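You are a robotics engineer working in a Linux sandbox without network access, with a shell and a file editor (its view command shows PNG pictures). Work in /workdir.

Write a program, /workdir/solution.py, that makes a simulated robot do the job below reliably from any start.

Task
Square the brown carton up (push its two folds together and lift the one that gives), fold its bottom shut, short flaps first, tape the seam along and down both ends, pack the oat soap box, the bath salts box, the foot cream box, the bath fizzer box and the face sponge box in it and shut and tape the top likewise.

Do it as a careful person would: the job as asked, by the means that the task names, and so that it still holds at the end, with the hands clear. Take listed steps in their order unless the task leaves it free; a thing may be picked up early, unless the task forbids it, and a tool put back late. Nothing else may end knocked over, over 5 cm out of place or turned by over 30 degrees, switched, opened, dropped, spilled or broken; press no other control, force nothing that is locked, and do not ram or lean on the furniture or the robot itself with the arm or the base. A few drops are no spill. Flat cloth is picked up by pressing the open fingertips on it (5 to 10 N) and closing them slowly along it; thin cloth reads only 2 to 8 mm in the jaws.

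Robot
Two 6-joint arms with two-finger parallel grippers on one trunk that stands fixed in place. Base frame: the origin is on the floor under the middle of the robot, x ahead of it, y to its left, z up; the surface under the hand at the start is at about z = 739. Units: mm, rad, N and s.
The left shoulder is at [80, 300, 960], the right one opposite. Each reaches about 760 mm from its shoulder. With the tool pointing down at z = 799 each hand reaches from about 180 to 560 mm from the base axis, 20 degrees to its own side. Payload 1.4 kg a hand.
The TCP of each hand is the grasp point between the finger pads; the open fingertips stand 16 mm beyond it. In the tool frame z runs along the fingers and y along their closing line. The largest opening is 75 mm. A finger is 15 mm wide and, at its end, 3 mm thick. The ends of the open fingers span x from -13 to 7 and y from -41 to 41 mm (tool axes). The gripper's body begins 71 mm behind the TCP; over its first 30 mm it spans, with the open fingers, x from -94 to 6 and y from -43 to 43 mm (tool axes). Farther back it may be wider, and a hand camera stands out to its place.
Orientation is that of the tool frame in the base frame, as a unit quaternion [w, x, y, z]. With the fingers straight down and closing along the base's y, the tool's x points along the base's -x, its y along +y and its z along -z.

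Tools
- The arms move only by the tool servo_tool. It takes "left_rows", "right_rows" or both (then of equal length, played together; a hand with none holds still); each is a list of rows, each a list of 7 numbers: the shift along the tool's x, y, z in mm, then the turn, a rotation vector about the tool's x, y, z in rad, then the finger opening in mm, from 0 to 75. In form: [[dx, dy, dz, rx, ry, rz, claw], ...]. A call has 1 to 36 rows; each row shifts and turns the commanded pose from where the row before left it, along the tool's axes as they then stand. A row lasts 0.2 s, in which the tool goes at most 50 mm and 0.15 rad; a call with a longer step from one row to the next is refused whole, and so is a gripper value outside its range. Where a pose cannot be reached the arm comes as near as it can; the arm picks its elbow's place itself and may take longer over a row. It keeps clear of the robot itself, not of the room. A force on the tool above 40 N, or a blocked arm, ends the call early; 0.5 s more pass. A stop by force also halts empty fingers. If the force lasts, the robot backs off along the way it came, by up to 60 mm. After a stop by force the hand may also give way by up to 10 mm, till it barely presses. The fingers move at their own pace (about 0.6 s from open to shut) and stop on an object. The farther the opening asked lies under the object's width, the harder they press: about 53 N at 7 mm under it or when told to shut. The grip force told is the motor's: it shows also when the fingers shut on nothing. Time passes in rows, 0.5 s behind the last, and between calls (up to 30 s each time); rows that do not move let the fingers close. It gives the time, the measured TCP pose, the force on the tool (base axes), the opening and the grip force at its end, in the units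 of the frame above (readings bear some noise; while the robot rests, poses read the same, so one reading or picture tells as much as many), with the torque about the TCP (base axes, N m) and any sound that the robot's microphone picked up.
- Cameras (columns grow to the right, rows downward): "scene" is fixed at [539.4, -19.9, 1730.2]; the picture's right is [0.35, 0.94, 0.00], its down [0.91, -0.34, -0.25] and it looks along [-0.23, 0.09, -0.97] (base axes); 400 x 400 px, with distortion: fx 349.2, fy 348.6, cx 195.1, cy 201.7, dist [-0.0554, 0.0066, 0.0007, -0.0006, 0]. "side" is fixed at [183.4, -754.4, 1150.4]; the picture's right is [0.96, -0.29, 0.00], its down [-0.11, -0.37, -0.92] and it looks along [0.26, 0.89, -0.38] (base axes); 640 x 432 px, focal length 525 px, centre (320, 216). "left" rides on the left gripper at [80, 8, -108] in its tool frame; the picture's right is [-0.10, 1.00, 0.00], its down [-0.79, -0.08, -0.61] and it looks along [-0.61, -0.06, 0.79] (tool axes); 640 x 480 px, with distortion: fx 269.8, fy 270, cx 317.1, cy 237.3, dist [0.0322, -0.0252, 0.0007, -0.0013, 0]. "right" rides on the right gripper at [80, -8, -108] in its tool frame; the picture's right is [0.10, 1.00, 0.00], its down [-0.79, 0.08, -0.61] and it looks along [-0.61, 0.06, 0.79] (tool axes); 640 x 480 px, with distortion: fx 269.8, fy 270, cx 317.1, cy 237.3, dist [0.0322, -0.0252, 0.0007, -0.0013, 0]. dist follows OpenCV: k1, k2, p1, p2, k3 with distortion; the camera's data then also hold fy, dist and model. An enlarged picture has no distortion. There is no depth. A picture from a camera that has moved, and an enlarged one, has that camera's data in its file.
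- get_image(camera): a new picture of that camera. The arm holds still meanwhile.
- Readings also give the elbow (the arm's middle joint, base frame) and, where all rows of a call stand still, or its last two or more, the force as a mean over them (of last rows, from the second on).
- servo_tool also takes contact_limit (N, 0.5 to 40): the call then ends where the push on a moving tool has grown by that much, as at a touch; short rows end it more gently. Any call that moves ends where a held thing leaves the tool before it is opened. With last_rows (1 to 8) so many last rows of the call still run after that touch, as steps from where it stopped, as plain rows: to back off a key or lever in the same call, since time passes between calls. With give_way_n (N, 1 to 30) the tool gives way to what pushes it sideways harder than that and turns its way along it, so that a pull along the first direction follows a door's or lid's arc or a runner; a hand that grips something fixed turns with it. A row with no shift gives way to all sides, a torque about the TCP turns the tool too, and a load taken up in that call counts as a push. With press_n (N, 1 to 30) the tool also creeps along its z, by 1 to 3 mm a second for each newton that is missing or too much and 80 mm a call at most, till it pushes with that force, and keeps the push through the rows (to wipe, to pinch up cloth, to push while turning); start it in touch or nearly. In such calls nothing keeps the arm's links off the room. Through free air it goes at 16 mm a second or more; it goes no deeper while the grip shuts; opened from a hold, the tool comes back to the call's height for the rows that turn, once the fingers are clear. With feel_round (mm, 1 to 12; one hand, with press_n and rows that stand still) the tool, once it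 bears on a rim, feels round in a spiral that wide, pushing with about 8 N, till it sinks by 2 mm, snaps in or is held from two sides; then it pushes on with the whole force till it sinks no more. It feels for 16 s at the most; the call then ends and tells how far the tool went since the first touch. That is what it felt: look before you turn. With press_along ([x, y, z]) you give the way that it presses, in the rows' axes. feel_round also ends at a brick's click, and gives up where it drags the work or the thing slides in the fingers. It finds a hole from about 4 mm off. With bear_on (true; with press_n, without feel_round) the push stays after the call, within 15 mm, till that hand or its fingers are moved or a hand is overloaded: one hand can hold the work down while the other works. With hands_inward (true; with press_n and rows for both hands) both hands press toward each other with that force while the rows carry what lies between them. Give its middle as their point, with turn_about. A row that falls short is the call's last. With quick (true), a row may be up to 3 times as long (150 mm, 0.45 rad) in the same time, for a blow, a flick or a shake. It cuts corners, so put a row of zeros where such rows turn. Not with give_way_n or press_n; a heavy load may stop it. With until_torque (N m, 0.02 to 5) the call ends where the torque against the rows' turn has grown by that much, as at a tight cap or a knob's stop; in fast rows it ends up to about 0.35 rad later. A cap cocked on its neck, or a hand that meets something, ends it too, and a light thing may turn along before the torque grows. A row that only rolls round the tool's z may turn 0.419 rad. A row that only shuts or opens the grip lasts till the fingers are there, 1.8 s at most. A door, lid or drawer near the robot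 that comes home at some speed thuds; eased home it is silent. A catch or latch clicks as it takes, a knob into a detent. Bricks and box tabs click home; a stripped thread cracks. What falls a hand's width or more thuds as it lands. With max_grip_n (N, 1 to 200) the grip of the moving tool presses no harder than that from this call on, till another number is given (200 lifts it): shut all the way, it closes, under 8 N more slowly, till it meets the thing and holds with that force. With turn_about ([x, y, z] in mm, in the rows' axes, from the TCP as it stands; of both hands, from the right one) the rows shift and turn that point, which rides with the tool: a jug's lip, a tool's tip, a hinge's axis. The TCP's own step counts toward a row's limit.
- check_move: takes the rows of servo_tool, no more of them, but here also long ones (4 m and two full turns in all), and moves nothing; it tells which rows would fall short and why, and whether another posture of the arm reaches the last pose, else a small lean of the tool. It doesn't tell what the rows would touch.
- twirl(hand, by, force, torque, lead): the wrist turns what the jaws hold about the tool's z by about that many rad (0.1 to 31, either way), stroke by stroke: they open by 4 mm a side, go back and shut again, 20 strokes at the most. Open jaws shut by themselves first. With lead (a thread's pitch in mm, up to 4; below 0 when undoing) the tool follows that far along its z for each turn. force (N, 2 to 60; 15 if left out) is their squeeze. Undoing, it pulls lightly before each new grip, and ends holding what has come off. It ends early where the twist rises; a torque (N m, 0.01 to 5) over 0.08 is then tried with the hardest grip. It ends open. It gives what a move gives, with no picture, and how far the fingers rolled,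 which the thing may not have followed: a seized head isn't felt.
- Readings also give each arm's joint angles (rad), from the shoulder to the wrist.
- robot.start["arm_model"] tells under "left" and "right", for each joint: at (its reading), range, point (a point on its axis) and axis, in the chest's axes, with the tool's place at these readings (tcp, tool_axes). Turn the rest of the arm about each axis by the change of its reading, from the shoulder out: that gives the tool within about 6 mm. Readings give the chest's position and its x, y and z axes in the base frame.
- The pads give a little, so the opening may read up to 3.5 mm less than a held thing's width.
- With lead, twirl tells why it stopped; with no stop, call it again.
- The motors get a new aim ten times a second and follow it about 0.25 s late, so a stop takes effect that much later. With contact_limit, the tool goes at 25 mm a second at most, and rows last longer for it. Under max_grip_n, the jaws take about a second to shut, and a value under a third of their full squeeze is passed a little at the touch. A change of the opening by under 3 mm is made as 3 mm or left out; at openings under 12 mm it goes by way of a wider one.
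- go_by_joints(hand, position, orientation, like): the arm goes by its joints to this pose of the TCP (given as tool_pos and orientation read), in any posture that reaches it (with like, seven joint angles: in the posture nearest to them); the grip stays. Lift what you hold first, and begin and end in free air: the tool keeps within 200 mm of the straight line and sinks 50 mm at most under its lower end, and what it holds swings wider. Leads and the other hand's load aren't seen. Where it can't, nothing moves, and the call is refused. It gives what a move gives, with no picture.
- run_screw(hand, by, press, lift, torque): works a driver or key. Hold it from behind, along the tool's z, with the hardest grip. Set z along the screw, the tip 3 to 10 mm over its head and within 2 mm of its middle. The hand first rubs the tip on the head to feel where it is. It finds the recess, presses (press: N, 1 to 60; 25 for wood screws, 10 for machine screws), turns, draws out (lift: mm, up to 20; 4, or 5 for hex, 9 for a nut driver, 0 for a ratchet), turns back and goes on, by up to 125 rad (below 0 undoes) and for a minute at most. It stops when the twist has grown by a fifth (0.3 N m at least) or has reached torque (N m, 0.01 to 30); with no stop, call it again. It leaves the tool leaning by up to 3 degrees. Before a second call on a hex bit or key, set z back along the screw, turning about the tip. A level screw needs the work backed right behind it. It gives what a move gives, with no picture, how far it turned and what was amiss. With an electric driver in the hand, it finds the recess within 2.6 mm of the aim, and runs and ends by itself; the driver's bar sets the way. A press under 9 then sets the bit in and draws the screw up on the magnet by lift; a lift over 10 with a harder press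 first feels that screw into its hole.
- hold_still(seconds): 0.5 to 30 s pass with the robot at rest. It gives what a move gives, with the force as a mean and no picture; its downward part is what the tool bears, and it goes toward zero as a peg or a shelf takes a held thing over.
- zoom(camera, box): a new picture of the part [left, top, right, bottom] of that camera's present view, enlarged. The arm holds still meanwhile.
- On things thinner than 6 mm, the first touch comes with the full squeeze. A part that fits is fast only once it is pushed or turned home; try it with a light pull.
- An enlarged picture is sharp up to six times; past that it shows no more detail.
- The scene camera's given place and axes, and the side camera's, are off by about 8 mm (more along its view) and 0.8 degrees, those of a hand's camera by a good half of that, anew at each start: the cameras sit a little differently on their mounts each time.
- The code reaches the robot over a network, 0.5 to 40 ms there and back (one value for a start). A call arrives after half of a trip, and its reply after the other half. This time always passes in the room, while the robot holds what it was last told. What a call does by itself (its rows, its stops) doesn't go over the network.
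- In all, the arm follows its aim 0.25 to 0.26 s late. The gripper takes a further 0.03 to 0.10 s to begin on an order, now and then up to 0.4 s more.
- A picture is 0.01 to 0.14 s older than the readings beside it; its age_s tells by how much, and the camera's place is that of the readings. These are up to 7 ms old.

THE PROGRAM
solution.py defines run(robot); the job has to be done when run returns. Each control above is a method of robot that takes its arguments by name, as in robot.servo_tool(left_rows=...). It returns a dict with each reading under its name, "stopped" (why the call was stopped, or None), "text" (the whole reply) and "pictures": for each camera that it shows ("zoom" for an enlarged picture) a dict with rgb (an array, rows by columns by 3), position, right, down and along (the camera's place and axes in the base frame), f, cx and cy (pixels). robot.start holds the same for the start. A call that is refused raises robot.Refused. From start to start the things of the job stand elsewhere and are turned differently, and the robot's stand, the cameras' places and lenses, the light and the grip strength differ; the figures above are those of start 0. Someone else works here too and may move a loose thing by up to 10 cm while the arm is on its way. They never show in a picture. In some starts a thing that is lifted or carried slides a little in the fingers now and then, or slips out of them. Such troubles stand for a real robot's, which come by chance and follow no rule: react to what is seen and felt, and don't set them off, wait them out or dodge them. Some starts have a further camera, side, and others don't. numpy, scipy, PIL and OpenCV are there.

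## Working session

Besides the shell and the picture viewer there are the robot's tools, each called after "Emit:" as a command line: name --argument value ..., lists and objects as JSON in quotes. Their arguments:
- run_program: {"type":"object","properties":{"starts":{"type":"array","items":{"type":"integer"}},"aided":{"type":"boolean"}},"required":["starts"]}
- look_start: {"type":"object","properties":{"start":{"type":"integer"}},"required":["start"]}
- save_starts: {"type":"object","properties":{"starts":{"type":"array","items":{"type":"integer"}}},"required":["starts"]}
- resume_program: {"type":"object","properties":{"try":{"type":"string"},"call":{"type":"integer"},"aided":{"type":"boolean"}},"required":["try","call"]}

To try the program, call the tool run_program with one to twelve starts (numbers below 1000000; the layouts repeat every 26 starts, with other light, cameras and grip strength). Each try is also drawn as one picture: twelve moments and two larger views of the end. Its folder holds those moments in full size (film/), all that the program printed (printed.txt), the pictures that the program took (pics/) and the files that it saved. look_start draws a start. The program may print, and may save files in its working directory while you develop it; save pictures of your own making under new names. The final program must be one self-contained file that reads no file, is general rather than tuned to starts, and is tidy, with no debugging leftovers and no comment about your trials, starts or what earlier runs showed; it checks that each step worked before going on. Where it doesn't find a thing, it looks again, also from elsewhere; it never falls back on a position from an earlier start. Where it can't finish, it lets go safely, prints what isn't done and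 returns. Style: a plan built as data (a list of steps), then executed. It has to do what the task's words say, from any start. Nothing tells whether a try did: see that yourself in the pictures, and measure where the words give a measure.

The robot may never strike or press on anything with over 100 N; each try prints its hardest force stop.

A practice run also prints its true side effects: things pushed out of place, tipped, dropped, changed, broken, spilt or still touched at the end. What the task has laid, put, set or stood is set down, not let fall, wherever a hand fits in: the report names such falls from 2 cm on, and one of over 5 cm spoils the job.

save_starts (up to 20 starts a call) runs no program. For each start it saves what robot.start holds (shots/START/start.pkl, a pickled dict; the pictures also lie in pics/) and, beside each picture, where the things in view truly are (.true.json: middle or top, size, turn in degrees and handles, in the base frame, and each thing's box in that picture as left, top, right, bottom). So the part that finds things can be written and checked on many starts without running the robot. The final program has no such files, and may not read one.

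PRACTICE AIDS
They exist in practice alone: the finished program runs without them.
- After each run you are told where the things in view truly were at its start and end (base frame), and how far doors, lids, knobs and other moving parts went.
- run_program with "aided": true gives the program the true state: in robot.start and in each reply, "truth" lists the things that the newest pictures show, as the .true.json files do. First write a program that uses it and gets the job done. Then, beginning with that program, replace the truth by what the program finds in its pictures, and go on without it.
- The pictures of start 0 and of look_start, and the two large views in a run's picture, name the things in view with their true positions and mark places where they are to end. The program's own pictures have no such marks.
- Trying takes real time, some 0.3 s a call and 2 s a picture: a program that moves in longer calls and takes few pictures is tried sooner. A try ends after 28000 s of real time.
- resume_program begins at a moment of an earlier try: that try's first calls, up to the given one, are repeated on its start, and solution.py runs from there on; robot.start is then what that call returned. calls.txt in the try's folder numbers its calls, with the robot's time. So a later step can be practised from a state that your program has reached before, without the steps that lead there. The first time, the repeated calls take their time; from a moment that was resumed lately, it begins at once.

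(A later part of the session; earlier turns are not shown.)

```bash
cd /workdir && cat src/g_job.py
```

```text
from f_bench import *

# ---------------------------------------------------------------- the ways to do each thing

SWINGS = sorted(range(-72, 73, 12), key=abs)
INWARD = [R for R in TURNS if R[1, 2] > 0.45 and R[2, 2] < -0.4]
SLANTS = sorted(itertools.product(range(-60, 61, 15), (0, 10, -10, 20, -20), (0, 12, -12, 24, -24)),
                key=lambda slant: np.abs(slant) @ (1, 4, 3))
GUN_GRASPS = [gun_grasp(lean, flip) for lean in (0, 15, 30, 42, 52) for flip in (1, -1)]
GUN = load("tape gun", None, TAPING_GRASP)


def slidings(course, point, out, force):
    """The ways for each hand to lead the carton through some states."""
    body, poses = course[0].bounds(), [carton.pose for carton in course]
    return [ways(functools.partial(sliding, body, poses, h, point + s * out * (body.half + 3), s * out, force),
                 (0, 75, -75), (10, 25, 40, 55), (0, 30, 45, 55)) for h, s in SIDE.items()]


def draggings(course, point, out, force):
    """The ways for each hand to drag the flat carton by its upper face."""
    body, poses = course[0].bounds(), [carton.pose for carton in course]
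    return [ways(functools.partial(sliding, body, poses, h, point + 115 * s * out, -EY, force), [0], (10, 25, 40), [0])
            for h, s in SIDE.items()]


def squarings(carton):
    """The ways for each hand alone, and for both at the same place along their folds."""
    @functools.cache
    def outline(hand, *option):
        return {hand: [aim for k, aim in enumerate(squaring(carton, hand, *option)) if k in (0, 1, 3, 6, 9)]}

    left, right = (ways(functools.partial(outline, h), (0, -20, 20), (42, 36, 30), (0.2, 0, 0.4, 0.6)) for h in SIDE)
    return [left, right, together(left, right, lambda a, b: a[0] == b[0])]


def reachings(carton):
    def reach(hand, swing):
        return {hand: standing(carton.pose, carton.pose, hand, swing, 1 if swing > 0 else -1, 0)[hand][:2]}
    return ways(reach, SIDE, SWINGS)


def bracings(carton):
    return slidings([carton], 28 * UP, EX, 3)


def short_foldings(carton):
    """The ways for each hand alone, to fold and to brace, and for both together."""
    one = functools.cache(functools.partial(short_folding, carton))
    left, right = (ways(functools.partial(one, h), (15, 30, 0, 40), (0, 15 * s, 30 * s)) for h, s in SIDE.items())
    return [left, right, *bracings(carton), together(left, right)]


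def long_foldings(carton, side):
    return ways(functools.partial(long_folding, carton, side), (0, 45, -45, 80, -80), SIDE, ROOFS)


def holdings(carton):
    right = [gun_aim(carton.top, place) for place in (READY, *STRIP[1][:2])]
    return ways(lambda lean: {"right": right, "left": holding(carton, lean)["left"][::2]}, (35, 25, 45), load=GUN)


def steadyings(carton):
    """The gun's way over the far half of the seam, and the ways for the left hand beside it."""
    right = [gun_aim(carton.top, place) for place in (*STRIP[2][:2], *STRIP[3][:2], TEAR)]

    def both(R, along):
        left = steadying(carton.top, R, along)["left"]
        return {"right": right, "left": left[:1] * 2 + left[2:] * 3}
    return [ways(lambda: {"right": right}, load=GUN), ways(both, INWARD, (50, 90), load=GUN)]


def tapings(carton):
    alone, steadied = steadyings(carton)
    return [alone, holdings(carton), steadied]


def closings(carton):
    return [*tapings(carton), long_foldings(carton, 1), long_foldings(carton.bent(1, 45), -1)]


def rolled(carton):
    """The carton as it rolls a quarter turn over its far foot edge."""
    bounds = carton.bounds()
    corner = np.sign((np.cross(UP, carton.pose.R[:, 0]) + UP) @ carton.pose.R) * (0, 1, 1)
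    edge = bounds.pose @ Pose(-corner * bounds.half)
    return [carton._replace(pose=edge @ Pose(ZERO, turn(EX, a)) @ edge.inverse() @ carton.pose)
            for a in range(0, 91, 15)]


def rollings(carton):
    """The fingertips lift it by points low on the near side, between which it swings."""
    R = carton.pose.R
    return slidings(rolled(carton), np.cross(UP, R[:, 0]) @ R * (0, 55, 36) - 22 * UP @ R, EX, 8)


def placings(carton):
    return [ways(functools.partial(placing, carton, GIFTS[name] / 2, slot, 35 * bool(slot.under)),
                 (12, 5, 0), (0, -8), (0, 180), (20, 0)) for name, slot in SLOTS.items()]


# ---------------------------------------------------------------- the job

class Job(Bench):
    """The steps. Each does what is still missing of its goal, and raises Failed if it falls short."""

    crease, aside = 9, 0

    def approach(self, paths):
        """Bring the hands to the first aims of their paths, and an idle one out of the way."""
        rig = self.rig
        for h in SIDE:
            if h not in paths and not rig.arms[h].load.weight:
                rig.park(h)
        for h, path in paths.items():
            if h == "left" and "right" in paths and rig.gaps(h, rig.arms[h].solve(path[0].pose)[0], 0, rig.blocks) < 30:
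                rig.park("right")
            rig.travel(h, path[0])

    def follow(self, paths, first=1, last=None, **options):
        self.rig.move({h: path[first:last] for h, path in paths.items()}, **options)

    def let_go(self):
        """Bring the hands clear, and put what they hold back where it lay."""
        self.rig.withdraw()
        for h, arm in self.rig.arms.items():
            if arm.load.weight:
                self.set_down(h, self.place(arm.load.names[0]))
        self.rig.park()

    # ------------------------------------------------------------ moving things

    def carry(self, paths, states):
        """Lead the carton between two fingertips; on the way it may come to be in any of some states."""
        self.approach(paths)
        self.guesses += states
        self.follow(paths, 1, 2, speed=12)
        self.rig.lead({h: path[2:-2] for h, path in paths.items()}, 12)
        self.note("lags", option=self.rig.lags[4 - len(paths["left"]):])  # DEV
        self.follow(paths, -2, speed=12)

    def leading(self, carton, last, least):
        """The ease of sliding the carton to a pose, and the paths of two fingertips that do it."""
        leadings = draggings if carton.is_flat else slidings
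        if carton.is_flat:
            force, grips = 5, [(vec(25, -3, along), EX) for along in (0, 35, -35)]
        else:
            force, z = (6 + len(self.packed) / 2, 10) if carton.below else (2 + carton.flaps[0] / 22, -22)
            grips = [(vec(0, along, z), s * EX) for along in (0, 35, -35) for s in (1, -1)]
            if abs(carton.pose.R[2, 2]) > 0.9:
                grips += [(vec(along, 0, z), s * EY) for along in (0, 60, -60) for s in (1, -1)]
        rough, fine = carton.course(last, 4), carton.course(last, 1 + int(apart(carton.pose, last) / 25))
        room = min(self.room(state.bounds(), overhang=55) for state in rough[1:])
        best = least, None
        for point, out in grips:
            ease, options = min(0.35, 0.2 + room / 60) - norm(point) / 600, []
            for way in leadings(rough, point, out, force):
                if ease > best[0] and (rough[2].pose.R @ out)[1] > 0:
                    rated, option, _ = self.rate(way, ["table"], enough=0.35, least=best[0])
                    ease, options = min(ease, rated), [*options, option]
            if options and ease > best[0]:
                both = zip(SIDE, leadings(fine + fine[-1:], point, out, force), options)
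                best = ease, {h: way.make(*option)[h] for h, way, option in both}
                best[1]["left"][0].pose.how = point, out, options  # DEV
        return best

    def slide(self, goal):
        """Slide the carton to a goal, or to a stage from where another grip leads on."""
        carton, last = self.carton, goal
        best, paths = self.leading(carton, goal, 0)
        for out, swing in itertools.product((0, 45, 90), (0.5, 0.3, 0.7, 0, 1)):
            if best > 0.17:
                break
            stage = Pose((carton.pose.p + goal.p) / 2 + out * EX, carton.pose.toward(goal, swing).R)
            ease, first = self.leading(carton, stage, best)
            if first:
                ease = min(ease, self.leading(carton._replace(pose=stage), goal, best or 0.01)[0])
            if ease > best:
                best, paths, last = ease, first, stage
        if not paths:
            raise Failed("the arms have no room for moving the carton")
        self.note("slide", ease=best, option=(last, paths["left"][0].pose.how))  # DEV
        self.carry(paths, [carton.at(state.pose) for state in carton.course(last, 2)[:0:-1]])
        self.expect(carton.at(last))
        self.see_carton()

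    def bring(self, needs, *space):
        """Move the carton to where the hands can do what is needed."""
        for slides in range(5):
            goal = self.station(self.carton, needs, *space)
            if apart(goal.pose, self.carton.pose) < 1 + 8 * slides:
                return
            self.slide(goal.pose)

    def pickings(self, name, pose, hand, grasp):
        """Down to a thing, with the fingers open round it."""
        blocks = self.rig.blocks
        wide = min(75, 20 + 2 * np.abs(grasp.R[:, 1]) @ blocks[name].half) if name in GIFTS else 60
        way = UP - 0.5 * (pose @ grasp).R[:, 2] * (1, 1, 0)
        near = [Block(block.pose + -6 * UP * other.endswith("tray"), block.half)
                for other, block in blocks.items() if other not in (name, "handle")]
        return {hand: [Aim(pose @ grasp + up * way, round(wide), ZERO, near) for up in (70, 32, 0)]}

    def take(self, name, hand, grasp):
        """Look at a thing from just over it, grip it and lift it."""
        rig, moved = self.rig, np.inf
        for _ in range(7):
            before, half = self.place(name), rig.blocks[name].half
            over, *down = self.pickings(name, before, hand, grasp)[hand]
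            if rig.ease({hand: [over, *down]}, (*rig.blocks, "other arm")) < -0.2:
                raise Failed("the %s has been moved out of the hand's reach" % name)
            if apart(over.pose, rig.arms[hand].aim.pose) > 30:
                self.approach({hand: [over]})
            if moved < 4:
                break
            rig.wait(0.5)
            seen = self.see(name, [self.eyes.look(hand)])
            turns = range(0, 360, 90 if half[0] == half[1] else 180) if name in GIFTS else [0]
            self.mark(name, min((seen @ level(0, 0, 0, yaw) for yaw in turns), key=lambda pose: apart(pose, before)))
            moved = norm(seen.p - before.p)
        lag = rig.steer(hand, down, 12)
        rig.grip(hand, 0, GENTLY if name in GIFTS else 200)
        self.note("grip", option=(lag, rig.width(hand), rig.reading[hand + "_grasp_force"]))  # DEV
        rig.arms[hand].load = load(name, half, squared(grasp))
        thickness = 2 * half[np.abs(grasp.R[:, 1]).argmax()] if name in GIFTS else 22
        if (not -5 < rig.width(hand) - thickness < 3 + apart(grasp, squared(grasp)) / 3
                or self.see_load(hand, *(grasp.inverse().p, 2) * (name in GIFTS)) > 14):
            self.release(hand, over.grip)
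            raise Failed("the fingers have missed the " + name)
        rig.move({hand: Aim(over.pose, 0)}, 15)

    def release(self, hand, opening):
        self.rig.arms[hand].load = NO_LOAD
        self.rig.grip(hand, opening, GENTLY)
        self.rig.grip(hand, opening)

    def set_down(self, hand, pose):
        rig, arm = self.rig, self.rig.arms[hand]
        name = arm.load.names[0]
        self.approach({hand: [Aim(pose @ arm.load.grasp + 60 * UP, 0)]})
        self.see_load(hand)
        over, _, low = self.pickings(name, pose, hand, arm.load.grasp)[hand]
        rig.move({hand: Aim(low.pose + 12 * UP, 0)}, 15)
        arm.load = NO_LOAD
        self.mark(name, pose)
        try:
            rig.move({hand: Aim(low.pose, 0)}, 4, rest=1)
        finally:
            self.release(hand, low.grip)
        rig.move({hand: over})
        self.see(name, [self.eyes.look(hand)])

    def relay(self, name, hand, grasps, places, later):
        """Move a thing to one of some places, where the hand can take it in one of the later grasps."""
        def rate(pose, grasps, least=-1):
            takings = ways(functools.partial(self.pickings, name, pose, hand), grasps)
            return self.rate(takings, self.rig.blocks, enough=EASY, least=least)[0]

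        eases = [rate(self.place(name), [grasp]) for grasp in grasps]
        grasps = [grasp for grasp, ease in zip(grasps, eases) if ease >= np.clip(max(eases), -0.15, 0.1)][:4]
        best, choice = -0.2, None
        for place in places:
            then = rate(place, later, best)
            for grasp in grasps if then > best else ():
                ease = min(then, rate(place, [squared(grasp)], best), EASY)
                if ease > best:
                    best, choice = ease, (grasp, place)
            if best >= 0.2:
                break
        if not choice:
            raise Failed("the arm has no room for moving the " + name)
        self.note("relay", ease=best, option=(max(eases), choice[1], choice[0].R))  # DEV
        self.take(name, hand, choice[0])
        self.set_down(hand, choice[1])

    # ------------------------------------------------------------ squaring

    def reach_folds(self):
        """Bring the fingertips down beside both folds; gives their paths."""
        carton = self.carton
        options, _ = self.choose("squaring", squarings(carton)[2], ["table"], 0.2)
        paths = {h: squaring(carton, h, *option, self.crease) for h, option in zip(SIDE, options)}
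        self.approach(paths)
        self.guesses = [lying(carton.flat, angle) for angle in (34, 0, 22, 50, 70, 90)]
        self.follow(paths, 1, 2, speed=10, rest=2)
        return paths

    def pry(self, paths):
        """Push the left fold against the right hand, which lifts the other fold till it gives."""
        rig = self.rig
        lags = {h: rig.lag(h, path[1]) for h, path in paths.items()}
        for h in SIDE:
            paths[h] = shifted(paths[h], -lags["right"] * (1, 1, 0) - lags[h] * UP)

        def go(*stages, wider=0, share=1):
            aims = {h: [Aim(path[k].pose, path[k].grip and path[k].grip + wider, share * path[k].force) for k in stages]
                    for h, path in paths.items()}
            rig.move(aims, 8, rest=1)
            return norm(rig.pose("right") @ TIP - rig.pose("left") @ TIP)

        for wider in (0, 3.5, -3.5):
            if go(2, wider=wider) < 360 or (shut := go(3, wider=wider)) < 340:
                self.note("slipped", option=(wider, rig.width("right")), snap=None)  # DEV
                self.crease -= 0.7
                raise Failed("a fingertip has slipped over its fold")
            self.note("shut", option=(*lags.values(), shut, rig.width("right")), snap=None)  # DEV
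            if go(4, 5, 6, wider=wider) < shut - 8:
                go(7, 8, 9, wider=wider)
                go(8, 7, wider=wider, share=0.3)
                go(6, wider=wider, share=0)
                return
            go(3, wider=wider)
< truncated lines 313-319 >
...       self.pry(self.reach_folds())
            self.expect(*self.guesses)
            self.rig.withdraw()
            self.see_carton()
        if self.carton.is_flat:
            raise Failed("the carton has fallen flat again")

    def square(self):
        rig, flat = self.rig, self.carton.flat
        self.follow(self.reach_folds(), 2, speed=10)
        self.note("square", snap=None)  # DEV
        onward = overbending(flat, rig.pose("right"))
        self.follow(onward, 0, 1, speed=6, rest=1)
        rig.shift("left", flat.R @ (-20, 0, 20))
        rig.shift("left", flat.R @ (-110, -40, 130))
        self.follow(onward, 1, 4, speed=10)
        self.note("over", snap=None)  # DEV
        rig.wait(10)
        self.follow(onward, 4, speed=12)
        self.expect(*self.guesses[::-1])
        self.see_carton()
        if abs(self.carton.skew) > 7:
            raise Failed("the carton does not stay square")

    def stand(self):
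        first = self.carton
        if first.is_upright:
            return

        def standings(last):
            return ways(functools.partial(standing, first.pose, last.pose), SIDE, SWINGS, (1, -1))

        upright = first._replace(pose=level(*first.pose.p[:2], self.height + BRIM, heading(first.pose.R[:, 0])))
        last = self.station(upright, lambda carton: [*short_foldings(carton), standings(carton)])
        (hand, *_), paths = self.choose("standing the carton up", standings(last))
        self.approach(paths)
        self.guesses += [last, upright]
        try:
            self.follow(paths, 1, 4, rest=2)
            self.follow(paths, 4, -1, speed=18)
        finally:
            self.rig.grip(hand, 40)
        self.follow(paths, -1)
        self.expect(last, first)
        self.see_carton()
        if not self.carton.is_upright:
            raise Failed("the carton does not stand")

    # ------------------------------------------------------------ folding

    def fold_short(self):
        self.bring(short_foldings)
        _, paths = self.choose("the short flaps", short_foldings(self.carton)[-1])
        first, second = sorted(SIDE, key=lambda h: -self.carton.flaps[1 - SIDE[h]] // 20)
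        brace = self.choose("bracing the carton", bracings(self.carton)[second == "right"])[1][second]
        self.approach({**paths, second: brace})
        self.rig.move({second: brace[1:3], first: paths[first][:2]}, 10)
        self.rig.move({first: paths[first][2:-2]}, 10)
        self.note("first", snap=None)  # DEV
        self.rig.move({second: brace[3:]}, 15)
        self.rig.travel(second, paths[second][0])
        self.rig.move({second: paths[second][1:-2]}, 10)
        self.note("second", snap=None)  # DEV
        self.follow(paths, -2, speed=10)
        self.note("in", snap=None)  # DEV
        self.rig.wait(15)
        self.rig.move({h: [Aim(aim.pose, 0) for aim in path[-2:3:-1]] for h, path in paths.items()}, 15)
        self.expect(self.carton._replace(flaps=(90, 0, 90, 0)))
        self.rig.move({h: Aim(arm.aim.pose + 45 * UP, 0) for h, arm in self.rig.arms.items()})
        self.see_carton()
        if min(self.carton.flaps[::2]) < 81:
            raise Failed("a short flap does not stay down")

    def fold_long(self):
        self.bring(closings)
        for side in (1, -1):
            if self.carton.flaps[2 - side] < 30:
                _, paths = self.choose("a long flap", long_foldings(self.carton, side))
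                self.approach(paths)
                self.follow(paths, 1, -1, speed=10)
                self.note("long", snap=None)  # DEV
                self.rig.wait(10)
                self.follow(paths, -1, speed=14)
                self.expect(self.carton.bent(2 - side, 45))
                self.see_carton()
        if min(self.carton.flaps[1::2]) < 30:
            raise Failed("a long flap has not been folded")

    def turn_over(self):
        if not self.carton.below:
            self.expect(Carton(self.carton.pose @ Pose(ZERO, turn(EX, 180)), below=90, skew=-self.carton.skew))
        while not self.carton.is_upright:
            self.bring(rollings, lambda carton: rolled(carton)[::6])
            first, last = rolled(self.carton)[::6]
            left, right = (self.choose("turning the carton over", way)[1] for way in rollings(first))
            self.carry({**left, **right}, [last])
            self.expect(last, first)
            self.see_carton()
            if self.carton.pose.R[2, 2] < first.pose.R[2, 2] + 0.5:
                raise Failed("the carton has not rolled over")

    # ------------------------------------------------------------ taping

    def turn_gun(self):
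        """Lay the gun crosswise, unless the wrist can already take it the right way round."""
        as_it_lies = ways(lambda: self.pickings("tape gun", self.gun, "right", TAPING_GRASP))
        if self.rate(as_it_lies, self.rig.blocks)[0] < -0.12:
            guns = (hub @ Pose(-HUB * (1, 1, 0)) for hub in self.spots("tape gun", vec(42, 42, 29), self.gun @ HUB))
            guns = (gun for gun in guns if self.room(Block(gun @ Pose((-140, 45, 0)), vec(155, 50, 29)),
                                                     ("tape gun", "handle", "tape tray"), 200) > 20)
            self.relay("tape gun", "right", GUN_GRASPS, guns, [TAPING_GRASP])

    def return_gun(self):
        homes = [self.gun_home @ level(*HUB, yaw) @ Pose(-HUB - back * EX) for back in (0, 15) for yaw in (0, 8, -8)]
        self.relay("tape gun", "right", GUN_GRASPS, homes, GUN_GRASPS)
        if apart(self.gun @ Pose(HUB), self.gun_home @ Pose(HUB)) > 50:
            raise Failed("the tape gun is not at its place")

    def hold(self):
        """Press the long flaps shut with the left hand."""
        paths = holding(self.carton, *self.choose("holding the flaps", holdings(self.carton), enough=EASY)[0])
        self.approach(paths)
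        self.follow(paths, speed=10, rest=2)
        self.note("held", snap=None)  # DEV
        if self.rig.lag("left", paths["left"][-1])[2] < -14:
            raise Failed("the long flaps do not shut")

    def roll(self, stroke):
        """Press the roller on and run it along a stroke; tells whether tape was heard to come off."""
        rig, top, normal = self.rig, self.carton.top @ Pose(self.aside * EY), stroke.normal
        first, last, off = vec(*stroke.first), vec(*stroke.last), vec(normal[0], normal[2], 0)
        press, trim, heard = 5.5 + 1.5 * normal[2], ZERO, len(rig.sounds)
        legs = np.linspace(first, last, 2 + int(norm((last - first)[:2]) / 22 + 0.5))
        self.see_load("right")
        grasp = rig.arms["right"].load.grasp
        o = []  # DEV
        for place, force in ((first + (24, 10, 0) * off, 0), (first, 1), *((leg, press) for leg in legs),
                             (last + 2 * off, 0), (last + 12 * off, 0)):
            aim = gun_aim(top, place, grasp, -force * normal)
            n = len(rig.sounds)  # DEV
            rig.move({"right": aim._replace(pose=aim.pose + top.R @ trim)}, 7, rest=1)
            lag = rig.lag("right", aim) @ top.R
            trim = np.clip(trim + 0.7 * (lag - normal * (lag @ normal) * (force > 0)), -20, 20)
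            o.append("%d,%d,%d" % tuple(((place[0], 0, place[1]) - lag).round()) + "".join(w[0].upper() for w in rig.sounds[n:]))  # DEV
        self.note("roll", option=o[2:])  # DEV
        return rig.sounds[heard:].count("rip") >= len(legs) - 2

    def lay_strip(self, stroke):
        for self.aside in self.aside + vec(0, -16, 16):
            if self.roll(stroke):
                return
        raise Failed("the tape does not stick")

    def tape(self):
        self.bring(tapings)
        rig, top = self.rig, self.carton.top

        def gun_at(place):
            return gun_aim(top, place, rig.arms["right"].load.grasp)

        steady = steadying(top, *self.choose("steadying the carton", steadyings(self.carton)[1])[0])
        self.turn_gun()
        self.take("tape gun", "right", TAPING_GRASP)
        self.hold()
        self.aside = 0
        self.expect(self.carton._replace(flaps=(90,) * 4), self.carton._replace(flaps=(90, 45, 90, 45)))
        rig.travel("right", gun_at(READY))
        self.lay_strip(STRIP[0])
        rig.move({"right": gun_at((-134, 24, 5))}, 10)
        self.lay_strip(STRIP[1])
        rig.shift("left", 60 * UP, speed=12)
        rig.travel("left", steady["left"][0])
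        self.lay_strip(STRIP[2])
        rig.move({"right": gun_at((150, 24, 56))}, 10)
        self.follow(steady, speed=10, rest=1)
        self.lay_strip(STRIP[3])
        heard = len(rig.sounds)
        for lift in (0, 25, 50):
            if "snap" not in rig.sounds[heard:]:
                rig.move({"right": gun_at(TEAR + lift * EY)}, 15)
        self.note("cut", option=rig.sounds[heard:], snap=None)  # DEV
        rig.move({"left": steady["left"][1::-1]}, 12)
        self.set_down("right", self.gun)
        self.see_carton()
        if min(self.carton.flaps[1::2]) < 54:
            raise Failed("the tape does not hold the flaps")

    # ------------------------------------------------------------ packing

    def make_ready(self):
        """Move the open carton to where the packing hand reaches into it."""
        self.bring(placings)

    def packings(self, name):
        box, hand, slot, base = self.rig.blocks[name], PACKER, SLOTS[name], self.base(name)

        def whole(lean, tilt, facing, yaw, entry):
            half = np.abs(turn(UP, facing) @ box.half)
            picked = self.pickings(name, box.pose, hand, gift_grasp(box.half, slot, facing, tilt))
            return {hand: picked[hand][::2] + placing(self.carton, half, slot, base, lean, tilt, yaw, entry)[hand]}
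        return ways(whole, (12, 5, 0), (0, -8), facings(box.half), (0, 180), (20, 0))

    def fetch(self, name):
        """Set a box that is hard to reach down where the packing hand can take it from above."""
        half = self.rig.blocks[name].half
        grasps = [gift_grasp(half, SLOTS[name], facing, *slant) for slant in SLANTS for facing in facings(half)]
        self.relay(name, PACKER, grasps, self.spots(name, half, vec(400, 260, 0)), grasps[:len(facings(half))])

    def pack(self, name):
        rig, hand = self.rig, PACKER
        if self.rate(self.packings(name), rig.blocks, enough=0.05)[0] < 0.05:
            self.fetch(name)
        (_, tilt, facing, *_), paths = self.choose("packing the " + name, self.packings(name), rig.blocks, 0.12)
        over, _, *path = paths[hand]
        grasp = gift_grasp(rig.blocks[name].half, SLOTS[name], facing, tilt)
        self.take(name, hand, grasp)
        rig.travel(hand, path[0])
        self.see_load(hand)
        slid = path[-1].pose.R @ (rig.arms[hand].load.centre - grasp.inverse().p)
        rig.steer(hand, shifted(path[1:-2], -slid), 14)
        for across in (0, 6, -6):
            down = shifted(path[-2:], across * self.carton.pose.R[:, 1] - slid)
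            lag = rig.steer(hand, [down[0], *down], 14, 30)
            self.note("low", option=lag)  # DEV
            if lag[2] > -9:
                break
        else:
            raise Failed("the %s does not go in" % name)
        self.release(hand, over.grip - 13)
        rig.move({hand: [Aim(aim.pose) for aim in path[-2:0:-1]]}, 14)
        half = np.abs(turn(UP, facing) @ rig.blocks[name].half).round(1)
        place = vec(0, 32 * SLOTS[name].side, FLOOR + self.base(name) + half[2])
        self.see_packed(name, Block(Pose(place), half), [self.eyes.look(hand)])
        self.note("placed", inside=1)  # DEV
        rig.move({hand: Aim(path[0].pose)})

    def spread(self):
        """Open the fingers between the two outer boxes, which slides them to the walls."""
        rig, hand = self.rig, PACKER
        across = np.mean([box.pose.p[1] for box in self.packed.values()])
        _, paths = self.choose("the gap in the carton", ways(functools.partial(spreading, self.carton, across),
                                                             (0, 180), (20, 0)))
        path, middle = paths[hand], self.carton.pose.R @ (0, -1 - across, 0)
        self.approach(paths)
        rig.steer(hand, path[1:], 14)
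        rig.move({hand: [Aim(path[-1].pose + t * middle, 39 * t) for t in (0.35, 0.55, 0.75, 0.88, 1)]}, rest=3)
        rig.move({hand: [Aim(aim.pose + middle, 20) for aim in path[:0:-1]]}, 14)
        views = [self.eyes.look(hand)]
        for name, (pose, half) in self.packed.items():
            self.see_packed(name, Block(Pose((pose.p[0], 44 * SLOTS[name].side, pose.p[2])), half), views)
        self.note("spread", inside=1)  # DEV
        rig.move({hand: Aim(path[0].pose)})
        if np.ptp([box.pose.p[1] for box in self.packed.values()]) < 93:
            raise Failed("the gap between the boxes is too narrow")

    # ------------------------------------------------------------ carrying the plan out

    def recover(self, step):
        """After a failure, bring the hands clear and see how things stand."""
        self.let_go()
        if self.carton:
            self.see_carton()
            for name in step.things:
                if name in GIFTS:
                    self.see_lost(name)
                else:
                    self.see_gun()

    def attempt(self, step):
        for tries in range(4):
            try:
                if tries:
                    self.recover(step)
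                if not self.packed.keys() & step.things:
                    step.action(self, *GIFTS.keys() & step.things)
                return True
            except Failed as trouble:
                print("%s: %s" % (step.goal, trouble))
                self.note("failed", failed=1)  # DEV
        return False


Step = namedtuple("Step", "goal action things", defaults=((),))


def shutting(end):
    return [Step("fold the short %s flaps in" % end, Job.fold_short),
            Step("fold the long %s flaps over them" % end, Job.fold_long),
            Step("tape the %s seam along and down both ends" % end, Job.tape, ["tape gun"])]


def packing(*names):
    return [Step("pack the " + name, Job.pack, [name]) for name in names]


PLAN = [Step("find the things on the table", Job.survey),
        Step("push the carton's folds together and lift the one that gives", Job.unfold),
        Step("square the carton up", Job.square),
        Step("stand it with its bottom up", Job.stand),
        *shutting("bottom"),
        Step("turn the carton over", Job.turn_over),
        Step("bring it within reach", Job.make_ready),
        *packing("bath salts box", "oat soap box"),
        Step("make room between them", Job.spread),
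        *packing("foot cream box", "face sponge box", "bath fizzer box"),
        *shutting("top"),
        Step("put the tape gun back", Job.return_gun, ["tape gun"])]


def run(robot):
    job = Job(robot)
    for k, step in enumerate(PLAN):
        if not job.attempt(step):
            print("Not done: " + "; ".join(step.goal for step in PLAN[k:]))
            break
    job.attempt(Step("bring the hands clear", Job.let_go))
```

```bash
cd /workdir && cat src/b_motion.py src/f_bench.py; sed -n 310,322p src/g_job.py
```

```text
from a_geometry import *

# ---------------------------------------------------------------- motion

Aim = namedtuple("Aim", "pose grip force near", defaults=(None, ZERO, ()))
Aim.__doc__ = """A tool pose, the finger opening, the force to put on the work there,
and the blocks that nothing but shut fingertips may touch."""
Load = namedtuple("Load", "names grasp balls weight centre contact")
Load.__doc__ = """What a hand carries: the names of its blocks, the tool's pose on it, and in the
tool frame the balls that fill it, its weight's centre and the point that does the work."""
NO_LOAD = Load((), Pose(), np.zeros((0, 4)), 0, ZERO, TIP)
DOWN = axes(-UP, -EX)
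TURNS = [turn(UP, way) @ turn(EY, -lean) @ turn(UP, roll - way) @ DOWN
         for lean in range(0, 76, 15)
         for way in np.linspace(0, 360, max(1, round(22 * sin(lean))), endpoint=False)
         for roll in range(0, 360, 30)]
PARKED = vec(0.1, -0.7, 2.1, 1.15, 1.57, 0)


def tip_at(point, R):
    return Pose(point - R @ TIP, R)


def shifted(path, by):
    return [aim._replace(pose=aim.pose + by) for aim in path]


class Arm:
    """One arm. Its poses are true ones; its joint angles and its command are the motors'."""

    def __init__(self, hand):
        self.hand = hand
        self.base, self.offsets = Pose(), np.zeros(6)
        self.aim = self.command = None
        self.load, self.push, self.astray = NO_LOAD, ZERO, False

    def pose_at(self, q):
        return self.base @ tool_pose(self.hand, q + self.offsets)

    def solve(self, pose):
        """Joint angles for a pose, and how far (rad) they are from any limit."""
        q, margin = joints(self.hand, self.base.inverse() @ pose)
        q -= self.offsets
        return q, min(margin, *(q - JOINT_LOW).tolist(), *(JOINT_HIGH - q).tolist())

    def joints(self):
        return self.solve(self.aim.pose)[0]

    def yielding(self, aim):
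        """The joint angles under whose command the soft joints come to rest at the aim."""
        q = self.solve(aim.pose)[0]
        torque = joint_torque(self.hand, q + self.offsets, self.load.contact, aim.force)
        torque += joint_torque(self.hand, q + self.offsets, self.load.centre, UP * self.load.weight)
        return np.clip(q + torque / JOINT_STIFFNESS, JOINT_LOW, JOINT_HIGH)

    def balls(self, q, grip=None):
        grip = self.aim.grip if grip is None else grip
        carried = np.vstack([hand_balls(self.hand, grip), self.load.balls])
        balls = arm_balls(self.hand, np.atleast_2d(q) + self.offsets, carried)
        balls[..., :3] = self.base @ balls[..., :3]
        return balls


class Rig:
    """The robot, its last readings and the blocks that its arms keep clear of."""

    def __init__(self, robot):
        self.robot = robot
        self.reading = robot.start
        self.arms = {h: Arm(h) for h in SIDE}
        self.blocks = {}
        self.sounds = []
        self.random = np.random.default_rng(0)
        self.take_stock()

    def take_stock(self, *hands):
        """Take the measured poses for the commanded ones."""
        for h in hands or SIDE:
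            arm = self.arms[h]
            arm.command, arm.astray = self.read_pose(h), bool(hands)
            arm.aim = Aim(self.pose(h), 0 if arm.load.weight else min(75, max(0, self.width(h))))

    def read_pose(self, hand):
        w, x, y, z = self.reading[hand + "_orientation"]
        return Pose(self.reading[hand + "_tool_pos"], Rotation.from_quat([x, y, z, w]).as_matrix())

    def angles(self, hand):
        return joints(hand, self.read_pose(hand))[0]

    def pose(self, hand):
        return self.arms[hand].pose_at(self.angles(hand))

    def width(self, hand):
        return self.reading[hand + "_width"]

    def force(self, hand):
        return vec(*self.reading.get(hand + "_mean force", self.reading[hand + "_force"]))

    def wait(self, seconds):
        self.reading = self.robot.hold_still(seconds=seconds)

    def move(self, paths, speed=25, rest=0):
        """Lead the hands through lists of aims, together, at so many mm a row."""
        paths = {h: [p] if isinstance(p, Aim) else p for h, p in paths.items()}
        tracks = {h: [self.arms[h].aim] for h in paths}
        for i in range(max(map(len, paths.values()))):
            legs, count = {}, 1
            for h, path in paths.items():
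                a, b = tracks[h][-1], path[min(i, len(path) - 1)]
                legs[h] = a, b
                contact = self.arms[h].load.contact
                count = max(count, norm(b.pose.p - a.pose.p) / speed, norm(b.force - a.force) / 4,
                            norm(b.pose @ contact - a.pose @ contact) / speed,
                            norm(turn_vector(a.pose.R.T @ b.pose.R)) / min(0.13, speed / 150))
            count = int(np.ceil(count - 1e-6))
            for h, (a, b) in legs.items():
                pivot = Pose(self.arms[h].load.contact)
                tracks[h] += [Aim((a.pose @ pivot).toward(b.pose @ pivot, t) @ pivot.inverse(),
                                  a.grip if b.grip is None else b.grip,
                                  a.force + (b.force - a.force) * t)
                              for t in np.arange(1, count + 1) / count]
        steps = [{h: track[k] for h, track in tracks.items()}
                 for k in range(1, len(tracks[next(iter(tracks))]))]
        self.play(steps + steps[-1:] * rest)

    def play(self, steps, **options):
        rows, origins = {h: [] for h in steps[0]}, []
        for k, step in enumerate(steps):
            commands = {h: tool_pose(h, self.arms[h].yielding(aim)) for h, aim in step.items()}
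            jumps = [self.arms[h].command.inverse() @ c for h, c in commands.items()]
            count = 1 + int(max(max(norm(j.p) / 49, norm(turn_vector(j.R)) / 0.147) for j in jumps))
            origins += [k] * count
            for h, aim in step.items():
                arm = self.arms[h]
                first = arm.command
                for t in np.arange(1, count + 1) / count:
                    command = first.toward(commands[h], t)
                    row = arm.command.inverse() @ command
                    rows[h].append([float(v) for v in (*row.p, *turn_vector(row.R), aim.grip)])
                    arm.command, arm.aim, arm.push = command, aim, aim.force
        aims = {h: arm.aim for h, arm in self.arms.items()}
        for k in range(0, len(origins), 36):
            self.reading = self.robot.servo_tool(**{h + "_rows": r[k:k + 36] for h, r in rows.items()}, **options)
            self.sounds += re.findall(r"\w+", str(self.reading.get("heard", "")))
            trouble = self.reading["stopped"]
            for h, arm in self.arms.items():
                arm.astray |= h + " hand out of reach" in self.reading["text"]
                if arm.load.weight and (self.width(h) < 12 or h + " hand): the held thing left" in str(trouble)):
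                    trouble, arm.load = "the %s has slipped from the fingers" % arm.load.names[0], NO_LOAD
            if self.reading["stopped"]:
                self.take_stock()
            if idle := re.search(r"row (\d+).*the held thing left", str(trouble)):
                return self.play([{**aims, **step} for step in steps[origins[k + int(idle[1]) - 1]:]], **options)
            if trouble:
                raise Failed(trouble)

    def resync(self, hand):
        """After a row that fell short, bring the robot's command back to the one kept here."""
        arm = self.arms[hand]
        if arm.astray:
            x, y, z, w = Rotation.from_matrix(arm.command.R).as_quat().tolist()
            try:
                self.reading = self.robot.go_by_joints(hand=hand, position=arm.command.p.tolist(),
                                                       orientation=[w, x, y, z])
                arm.astray = False
            except self.robot.Refused:
                self.take_stock(hand)

    def shift(self, hand, by, **options):
        aim = self.arms[hand].aim
        self.move({hand: Aim(aim.pose + by, aim.grip)}, **options)

    def grip(self, hand, opening, force=200):
        self.play([{hand: self.arms[hand].aim._replace(grip=opening)}] * 3, max_grip_n=force)

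    def lag(self, hand, aim):
        contact = self.arms[hand].load.contact
        return aim.pose @ contact - self.pose(hand) @ contact

    def steer(self, hand, path, speed, limit=20):
        """Follow a path aim by aim, making up for where the soft arm comes to rest; gives the last lag."""
        trim = ZERO
        for aim in path:
            self.move({hand: aim._replace(pose=aim.pose + trim)}, speed, rest=1)
            lag = self.lag(hand, aim)
            if norm(lag) > limit:
                raise Failed("the %s hand has met something on its way" % hand)
            trim = np.clip(trim + 0.7 * lag, -8, 8)
        return lag

    def lead(self, paths, speed):
        """Follow paths with a thing between both hands' tips, squeezing along the line between them."""
        trims, swing = {h: ZERO for h in SIDE}, np.eye(3)
        for pair in zip(*(paths[h] for h in SIDE)):
            aims = dict(zip(SIDE, pair))
            self.move({h: aim._replace(pose=aim.pose + trims[h], force=swing @ aim.force)
                       for h, aim in aims.items()}, speed, rest=1)
            lags = {h: self.lag(h, aim) * (1, 1, 0) for h, aim in aims.items()}
            line = pair[0].pose @ TIP - pair[1].pose @ TIP
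            askew = lags["left"] - lags["right"]
            trims = {h: np.clip(trims[h] + 0.5 * (lags[h] - s * unit(line) * (askew @ unit(line)) / 2), -30, 30)
                     for h, s in SIDE.items()}
            swing = turn(UP, heading(line - askew) - heading(line))
            self.lags = getattr(self, "lags", [])[-12:] + ["%d,%d/%d,%d" % (*lags["left"][:2], *lags["right"][:2])]  # DEV
            if max(map(norm, lags.values())) > 45:
                raise Failed("the fingertips have slipped")

    def gaps(self, hand, q, grip=None, ignore=()):
        """Clearance (mm) of the arm at each of the joint angles."""
        balls = self.arms[hand].balls(q, grip)
        ignore = (*ignore, *self.arms[hand].load.names)
        blocks = ROBOT_BLOCKS + [b for name, b in self.blocks.items() if name not in ignore]
        gaps = [block_gap(balls, block) for block in blocks]
        gaps.append(block_gap(balls[:, :-LINK_BALLS], Block(Pose(SHOULDER * (1, SIDE[hand], 1)), vec(55, 55, 55))))
        if "other arm" not in ignore:
            other = self.arms[OTHER[hand]]
            gaps.append(ball_gap(balls, other.balls(other.joints())) - 10)
        return np.min(gaps, 0)

    def ease(self, paths, ignore=(), beat=-np.inf):
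        """How easily the paths can be followed; below zero they cannot."""
        score, angles = 1, {}
        for h, path in paths.items():
            angles[h] = []
            for aim in path:
                q, margin = self.arms[h].solve(aim.pose)
                score = min(score, margin - 0.05)
                if score <= beat:
                    return score
                angles[h].append(q)
        for h, path in paths.items():
            for aim, q in zip(path, angles[h]):
                if aim.near and score > beat:
                    balls = self.arms[h].balls(q, aim.grip)[:, 0 if aim.grip else FINGERTIP_BALLS:]
                    score = min(score, *(block_gap(balls, block)[0] / 25 for block in aim.near))
        if score <= beat:
            return score
        grips = {h: max(a.grip or 0 for a in path) for h, path in paths.items()}
        commands = {h: [self.arms[h].yielding(aim) if aim.force.any() else q for aim, q in zip(path, angles[h])]
                    for h, path in paths.items()}
        balls = {h: self.arms[h].balls(angles[h] + commands[h], grips[h]) for h in paths}
        if len(paths) == 2:
            ignore = (*ignore, "other arm")
            score = min(score, (ball_gap(*balls.values()).min() - 8) / 50)
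        for h in paths:
            score = min(score, self.gaps(h, angles[h], grips[h], ignore).min() / 60,
                        block_gap(balls[h], ROBOT_BLOCKS[0]).min() / 40)
        return score

    def best(self, make, options, ignore=(), enough=np.inf, least=-np.inf):
        """The easiest of the paths that make(*option) gives: (ease, option, paths)."""
        best = (least, None, None)
        for option in options:
            paths = make(*option)
            score = self.ease(paths, ignore, best[0]) if paths else least
            if score > best[0]:
                best = (score, option, paths)
            if score >= enough:
                break
        return best

    def route(self, hand, goal, grip, ignore):
        """Joint angles that lead from the arm's aim to the goal through free air."""
        first = self.arms[hand].joints()
        ends = np.array([first, goal])
        weight = vec(450, 450, 400, 250, 200, 130) + 150 * bool(self.arms[hand].load.weight > 3)
        end_gaps = self.gaps(hand, ends, grip, ignore)

        def free(a, b, room):
            q = np.linspace(a, b, int(norm((b - a) * weight) / 20) + 2)
            away = norm((q[:, None] - ends) * weight)
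            needed = np.minimum(room, (end_gaps - 3 + 0.1 * away).min(1))
            return all((self.gaps(hand, q[k::3], grip, ignore) >= needed[k::3]).all()
                       for k in (1, 0, 2)[:len(q)])

        def length(way):
            return norm(np.diff(way, axis=0) * weight).sum()

        low, high = JOINT_LOW + vec(.2, .8, .5, .1, .25, .1), JOINT_HIGH - vec(.2, .2, .1, .1, .25, .1)
        for room, spread in ((35, 0.5), (25, 0.8), (15, 1.2), (8, 1.2)):
            ways = [ends]
            for _ in range(300):
                size = spread * self.random.uniform(0.2, 1)
                common = self.random.normal(0, size, 6)
                shares = [(0.5,), (0.1, 0.9), (0, 1), (0.1,), (0.9,)][self.random.integers(5)]
                vias = [first + (goal - first) * t + common + self.random.normal(0, size / 3, 6)
                        for t in shares]
                ways.append(np.array([first, *np.clip(vias, low, high), goal]))
            for way in sorted(ways, key=length):
                if all(free(a, b, room) for a, b in zip(way, way[1:])):
                    return way
        raise Failed("no free way for the %s arm" % hand)

    def travel(self, hand, aim, ignore=(), speed=40):
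        """Go to an aim round everything known."""
        self.resync(hand)
        grip = self.arms[hand].aim.grip if aim.grip is None else aim.grip
        way = self.route(hand, self.arms[hand].solve(aim.pose)[0], grip, ignore)
        path = []
        for a, b in zip(way, way[1:]):
            line = np.linspace(a, b, 9)
            p, R, _ = forward(hand, line)
            rows = max(norm(np.diff(p + R @ self.arms[hand].load.contact, axis=0)).max() / speed,
                       norm(np.diff(p, axis=0)).max() / speed,
                       norm(turn_vector(np.swapaxes(R[:-1], 1, 2) @ R[1:])).max() / 0.125,
                       np.abs(b - a).max() / 8 / 0.2) * 8.4
            path += [Aim(self.arms[hand].pose_at(q), grip) for q in np.linspace(a, b, int(rows) + 2)[1:]]
            path.append(path[-1])
        self.move({hand: path}, speed)
        self.resync(hand)

    def park(self, *hands):
        for h in hands or SIDE:
            if norm(self.arms[h].joints() - PARKED) > 0.02:
                self.travel(h, Aim(self.arms[h].pose_at(PARKED)))

    def withdraw(self):
        """Ease off whatever the hands press on, and raise them till they are clear."""
        paths = {}
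        for h, arm in self.arms.items():
            paths[h] = [Aim(arm.aim.pose + -15 * arm.push / max(norm(arm.push), 1), arm.aim.grip)]
            while len(paths[h]) < 11 and self.gaps(h, arm.solve(paths[h][-1].pose)[0], None, ["other arm"]) < 15:
                higher = paths[h][-1].pose.back(8) + 14 * UP
                if arm.solve(higher)[1] < 0:
                    break
                paths[h].append(Aim(higher, arm.aim.grip))
        self.move(paths, 12)
from e_paths import *

# ---------------------------------------------------------------- what is on the table

SURVEY = [(-0.03, 0.13, 2.53, -0.35, 1.13, 1.62), (-0.01, 0.46, 1.95, 0.53, 0.68, 1.43),
          (1.0, 0.56, 0.96, 1.33, 1.82, 1.69), (0.84, 0.83, 0.83, 1.18, 1.72, -0.83),
          (0.89, -0.08, 2.62, 0, 2.41, -1.8), (0.24, 0.25, 1.26, 1.36, 1.21, -1.45)]
EASY = 0.25
MOVES = [vec(*move) for move in itertools.product(range(-270, 181, 30), range(-240, 241, 40), range(-80, 81, 8))]
NUDGES = [vec(*move) for move in itertools.product((0, 15, -15), (0, 10, -10, 20, -20), (0, 4, -4))]
Ways = namedtuple("Ways", "make options load", defaults=(NO_LOAD,))
Ways.__doc__ = "The paths make(*option) that would do a thing, with this load in the right hand."


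def ways(make, *choices, load=NO_LOAD):
    return Ways(make, list(itertools.product(*choices)), load)


def together(left, right, match=lambda a, b: True):
    options = [pair for pair in itertools.product(left.options, right.options) if match(*pair)]
    return Ways(lambda a, b: {**left.make(*a), **right.make(*b)}, options)


def inside(block, area):
    """How far a block keeps from the edges of the one that it stands on."""
    at = area.pose.inverse() @ block.pose
    return (area.half - np.abs(at.p) - np.abs(at.R) @ block.half)[:2].min()


class Bench:
    """Keeps track of the things on the table, and chooses places and paths among them."""

    def __init__(self, robot):
        self.rig = Rig(robot)
        self.eyes = Eyes(self.rig)
        self.table = self.height = self.carton = self.gun = self.gun_home = None
        self.guesses, self.packed = [], {}

    def note(self, *what, **how):  # DEV
        pass  # DEV

    def survey(self):
        rig, eyes, height = self.rig, self.eyes, 739
        rig.blocks = {"table": Block(Pose((900, 0, 750)), vec(750, 1200, 80)),
                      "leaflet": Block(Pose((800, 0, 850)), vec(240, 900, 400)),
                      "wall": Block(Pose((400, 580, 1000)), vec(900, 200, 900))}
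        rig.park("right", "left")
        views = [eyes.look("scene", vec(520, y, height), 560) for y in (-330, 0, 330)]
        more = []
        for h, target in (("left", vec(470, 330, height)), ("right", vec(430, -520, height))):
            for q in SURVEY:
                rig.travel(h, Aim(tool_pose(h, q), 75))
                more.append(eyes.look(h))
            eyes.peer(h, target, 390)
            views.append(eyes.look(h))
            rig.park(h)
            views.append(eyes.look(h))
        self.height = eyes.calibrate(views + more, height)
        self.note("survey", views=views + more)  # DEV
        self.table = table = find_table(views + more, self.height)
        rig.blocks = {"table": table, "leaflet": find_leaflet(views, table),
                      "wall": Block(table.pose @ Pose((0, table.half[1] + 200, 0)), vec(1500, 200, 1500))}
        self.take_inventory(views)

    def take_inventory(self, views):
        blocks, table = self.rig.blocks, self.table
        self.gun = table.pose @ Pose(table.half * (0, -0.8, 1))
        self.see_gun(views)
        self.gun_home = self.gun
        blocks["tape tray"] = find_tray(views, (170, 335, 12), self.gun @ Pose((-140, 50, -29)))
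        spots = [spot(views, name, table, 22, 30, self.screens()) for name in GIFTS]
        places = [place for place, amount in spots if amount > 0.3]
        middle = np.median(places or [table.pose @ (table.half * (-0.5, 0.6, 1)) + 22 * UP], 0)
        close = self.eyes.watch(middle, hands=["left"])
        blocks["gift tray"] = tray = find_tray(views + close, (190, 280, 12), Pose(middle - 16 * UP))
        for name in GIFTS:
            blocks[name] = Block(tray.pose, GIFTS[name] / 2)
            self.see_gift(name, views + close)
        x, y, _ = (tray.pose.p + self.gun @ HANDLE) / 2
        self.guesses = [lying(level(x, y, self.height + 7, heading(self.gun @ HUB - tray.pose.p)), 0)]
        self.see_carton(views)

    def screens(self):
        return [block for name, block in self.rig.blocks.items()
                if name in ("leaflet", "tape gun", "handle", "carton")]

    def seek(self, what, find, place, views):
        """Find a thing in the given views, else in new ones of its place, else of those beside it."""
        places = [place + y * self.table.pose.R[:, 1] for y in (0, 130, -130)]
        for views in itertools.chain([views] if views else [], map(self.eyes.watch, places)):
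            found = find(views, 48) or find(views, 160)
            self.note(what, views=views, found=found)  # DEV
            if found:
                return found
        raise Failed("the %s is not to be seen" % what)

    def see_gun(self, views=None):
        def find(views, reach):
            return find_gun(views, self.table, self.gun if self.gun_home and reach < 100 else None)
        self.mark("tape gun", self.seek("tape gun", find, self.gun @ HUB, views))

    def see_gift(self, name, views=None):
        blocks = self.rig.blocks
        x, y, _ = place = blocks[name].pose.p
        sizes = [np.roll(2 * blocks[name].half, k) for k in range(1 if views else 3)]

        def find(views, reach):
            area = self.table if reach > 100 else Block(Pose((x, y, self.height)), vec(130, 130, 0))
            return find_gift(views, area, name, sizes, blocks["gift tray"], self.screens())
        blocks[name] = self.seek(name, find, place, views)

    def see(self, name, views=None):
        """Find the tape gun or a box again; gives its pose."""
        if name in GIFTS:
            self.see_gift(name, views)
        else:
            self.see_gun(views)
        return self.place(name)

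    def place(self, name):
        return self.rig.blocks[name].pose if name in GIFTS else self.gun

    def mark(self, name, pose):
        blocks = self.rig.blocks
        if name in GIFTS:
            blocks[name] = blocks[name]._replace(pose=pose)
        else:
            self.gun = pose
            blocks[name] = Block(pose @ Pose((-75, 51, 0)), vec(87, 64, 29))
            blocks["handle"] = Block(pose @ Pose(HANDLE), vec(63, 11, 16))

    def see_packed(self, name, box, views):
        """Note where a box lies in the carton's frame, if its edges show near where it should."""
        frame, walls = self.carton.pose, self.carton.panels()[:8]
        pose, support = Tracer(views, None, walls).locate(solid(2 * box.half), frame @ box.pose, 24, range(-12, 13, 4), 4)
        self.note(name, views=views, found=pose, option=support)  # DEV
        if support < 0.45:
            raise Failed("the %s does not show in the carton" % name)
        self.packed[name] = box._replace(pose=frame.inverse() @ pose)
        self.rig.blocks.pop(name, None)

    def see_lost(self, name):
        """Look for a box in the carton, and else beside it."""
        carton, sizes = self.carton, [np.roll(GIFTS[name], k) for k in range(3)]
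        self.eyes.peer(PACKER, carton.pose.p, 380, (0, 25))
        views = [self.eyes.look(PACKER), *self.eyes.watch(carton.pose.p)]
        floor = Block(carton.pose @ Pose((FLOOR + self.base(name) - 7) * UP), vec(100, 65, 0))
        box = find_gift(views, floor, name, sizes, None, carton.panels()[:8])
        self.note(name, views=views, found=box)  # DEV
        if box:
            self.packed[name] = box._replace(pose=carton.pose.inverse() @ box.pose)
            self.rig.blocks.pop(name, None)
        else:
            self.see_gift(name)

    def base(self, name):
        """How high over the carton's floor a box is to rest."""
        under = self.packed.get(SLOTS[name].under)
        return 2 * under.half[2] if under else 0

    def see_load(self, hand, pivot=ZERO, swing=6):
        """Measure how a load has shifted in the fingers, and swung about a point of the tool's frame."""
        arm, tool = self.rig.arms[hand], self.rig.pose(hand)
        name, view = arm.load.names[0], self.eyes.look(hand)
        view.free[:] = np.inf
        half = self.rig.blocks[name].half

        def held(x):
            return tool @ Pose(pivot + x[:3], turn(EY, x[3])) @ Pose(-pivot) @ arm.load.grasp.inverse()

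        if name in GIFTS:
            x = Tracer([view], name).refine(lambda x: [Block(held(x), half)], (7, 1, 2, swing))
        else:
            x = fit_reel(view, held, (7, 1.5, 0, swing))
        arm.load = load(name, half, held(x * (1, 0, 1, 1)).inverse() @ tool)
        self.note("load", option=tuple(x.round(1)), views=[view])  # DEV
        return norm(x[:3])

    def see_carton(self, views=None):
        """Find the carton in whichever of the guessed states fits best."""
        def find(views, reach):
            tracer = Tracer(views)
            fits = [find_carton(tracer, guess, reach) for guess in self.guesses]
            carton, support = max(fits, key=lambda fit: fit[1])
            self.supports = [fit[1] for fit in fits]  # DEV
            return carton if support > 0.48 else None
        self.expect(self.seek("carton", find, self.guesses[0].pose.p, views))

    def expect(self, carton, *others):
        self.carton, self.guesses = carton, [carton, *others]
        self.rig.blocks["carton"] = carton.bounds()

    def rate(self, ways, ignore=(), **limits):
        """The ease of the best of some ways, its option and its paths."""
        arm = self.rig.arms["right"]
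        held, arm.load = arm.load, ways.load
        best = self.rig.best(ways.make, ways.options, ("carton", "other arm", *ignore), **limits)
        arm.load = held
        return best

    def choose(self, purpose, ways, ignore=(), enough=EASY + 0.1):
        """The option and the paths of the best of some ways."""
        ease, option, paths = self.rate(ways, ignore, least=-0.15, enough=enough)
        self.note(purpose, ease=ease, option=option)  # DEV
        if not paths:
            raise Failed("the arms have no room for " + purpose)
        return option, paths

    def room(self, block, own=("carton",), overhang=0):
        """How far a block on the table is from the table's edge and from other things."""
        points = stretches([block]).mean(1)
        balls = np.column_stack([points, np.zeros(len(points))])
        others = [Block(b.pose, b.half + 60 * UP * (name != "leaflet"))
                  for name, b in self.rig.blocks.items() if name not in ("table", *own)]
        return min(inside(block, self.table) + overhang, *(block_gap(balls, other) for other in others + ROBOT_BLOCKS))

    def spots(self, name, half, wish):
        """The free poses on its tray and on the table for a thing's foot, those near a wish first."""
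        tray, table = "gift tray" if name in GIFTS else "tape tray", self.table
        block = self.rig.blocks[tray]
        places = [(block.pose @ Pose((x, y, 1)), tray) for x in (0, -30, 30) for y in range(-100, 101, 25)]
        places += [(table.pose @ Pose(table.half * (-1, 0, 1) + (x, y, 0)), None)
                   for x in range(75, 400, 45) for y in range(-520, 521, 26)]
        for place, under in sorted(places, key=lambda spot: norm((spot[0].p - wish)[:2]) + 150 * (not spot[1]))[:180]:
            for yaw in range(0, 360, 15):
                foot = Block(place @ level(*half * UP, yaw), half)
                if (not under or inside(foot, block) > 20) and self.room(foot, (name, "handle", under)) > 25:
                    yield foot.pose

    def station(self, carton, needs, space=lambda carton: [carton]):
        """A place near a carton's with room for space(carton), where needs(carton) can be done."""
        def cost(move):
            return 0.08 * move.any() + norm(move * (1, 1, 2)) / 3000 + max(0, 410 - carton.pose.p[0] - move[0]) / 1500

        overhang = 45 if carton.below else 0 if carton.is_upright else 55
        best, chosen, found = -0.4, ZERO, carton
        for moves in (MOVES, NUDGES):
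            for move in sorted((chosen + move for move in moves), key=cost):
                least = best + cost(move)
                if least >= EASY:
                    break
                moved = carton._replace(pose=Pose(carton.pose.p + move * (1, 1, 0), turn(UP, move[2]) @ carton.pose.R))
                ease = min(EASY, *(self.room(state.bounds(), overhang=overhang) / 80 for state in space(moved)))
                for need in needs(carton.at(moved.pose)) if ease > least else ():
                    ease = min(ease, self.rate(need, ["table"], enough=ease, least=least)[0])
                    if ease <= least:
                        break
                if ease > least:
                    best, chosen, found = ease - cost(move), move, moved
        self.note("station", ease=best, option=(*found.pose.p[:2], heading(found.pose.R[:, 0]), apart(found.pose, carton.pose)))  # DEV
        return found
                go(6, wider=wider, share=0)
                return
            go(3, wider=wider)
        raise Failed("the carton's folds do not give")

    def unfold(self):
        if self.carton.is_flat:
            self.bring(lambda carton: [*squarings(carton)[:2], reachings(lying(carton.flat, 90))],
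                       lambda carton: [carton, lying(carton.flat, 104)])
            self.pry(self.reach_folds())
            self.expect(*self.guesses)
            self.rig.withdraw()
            self.see_carton()
```

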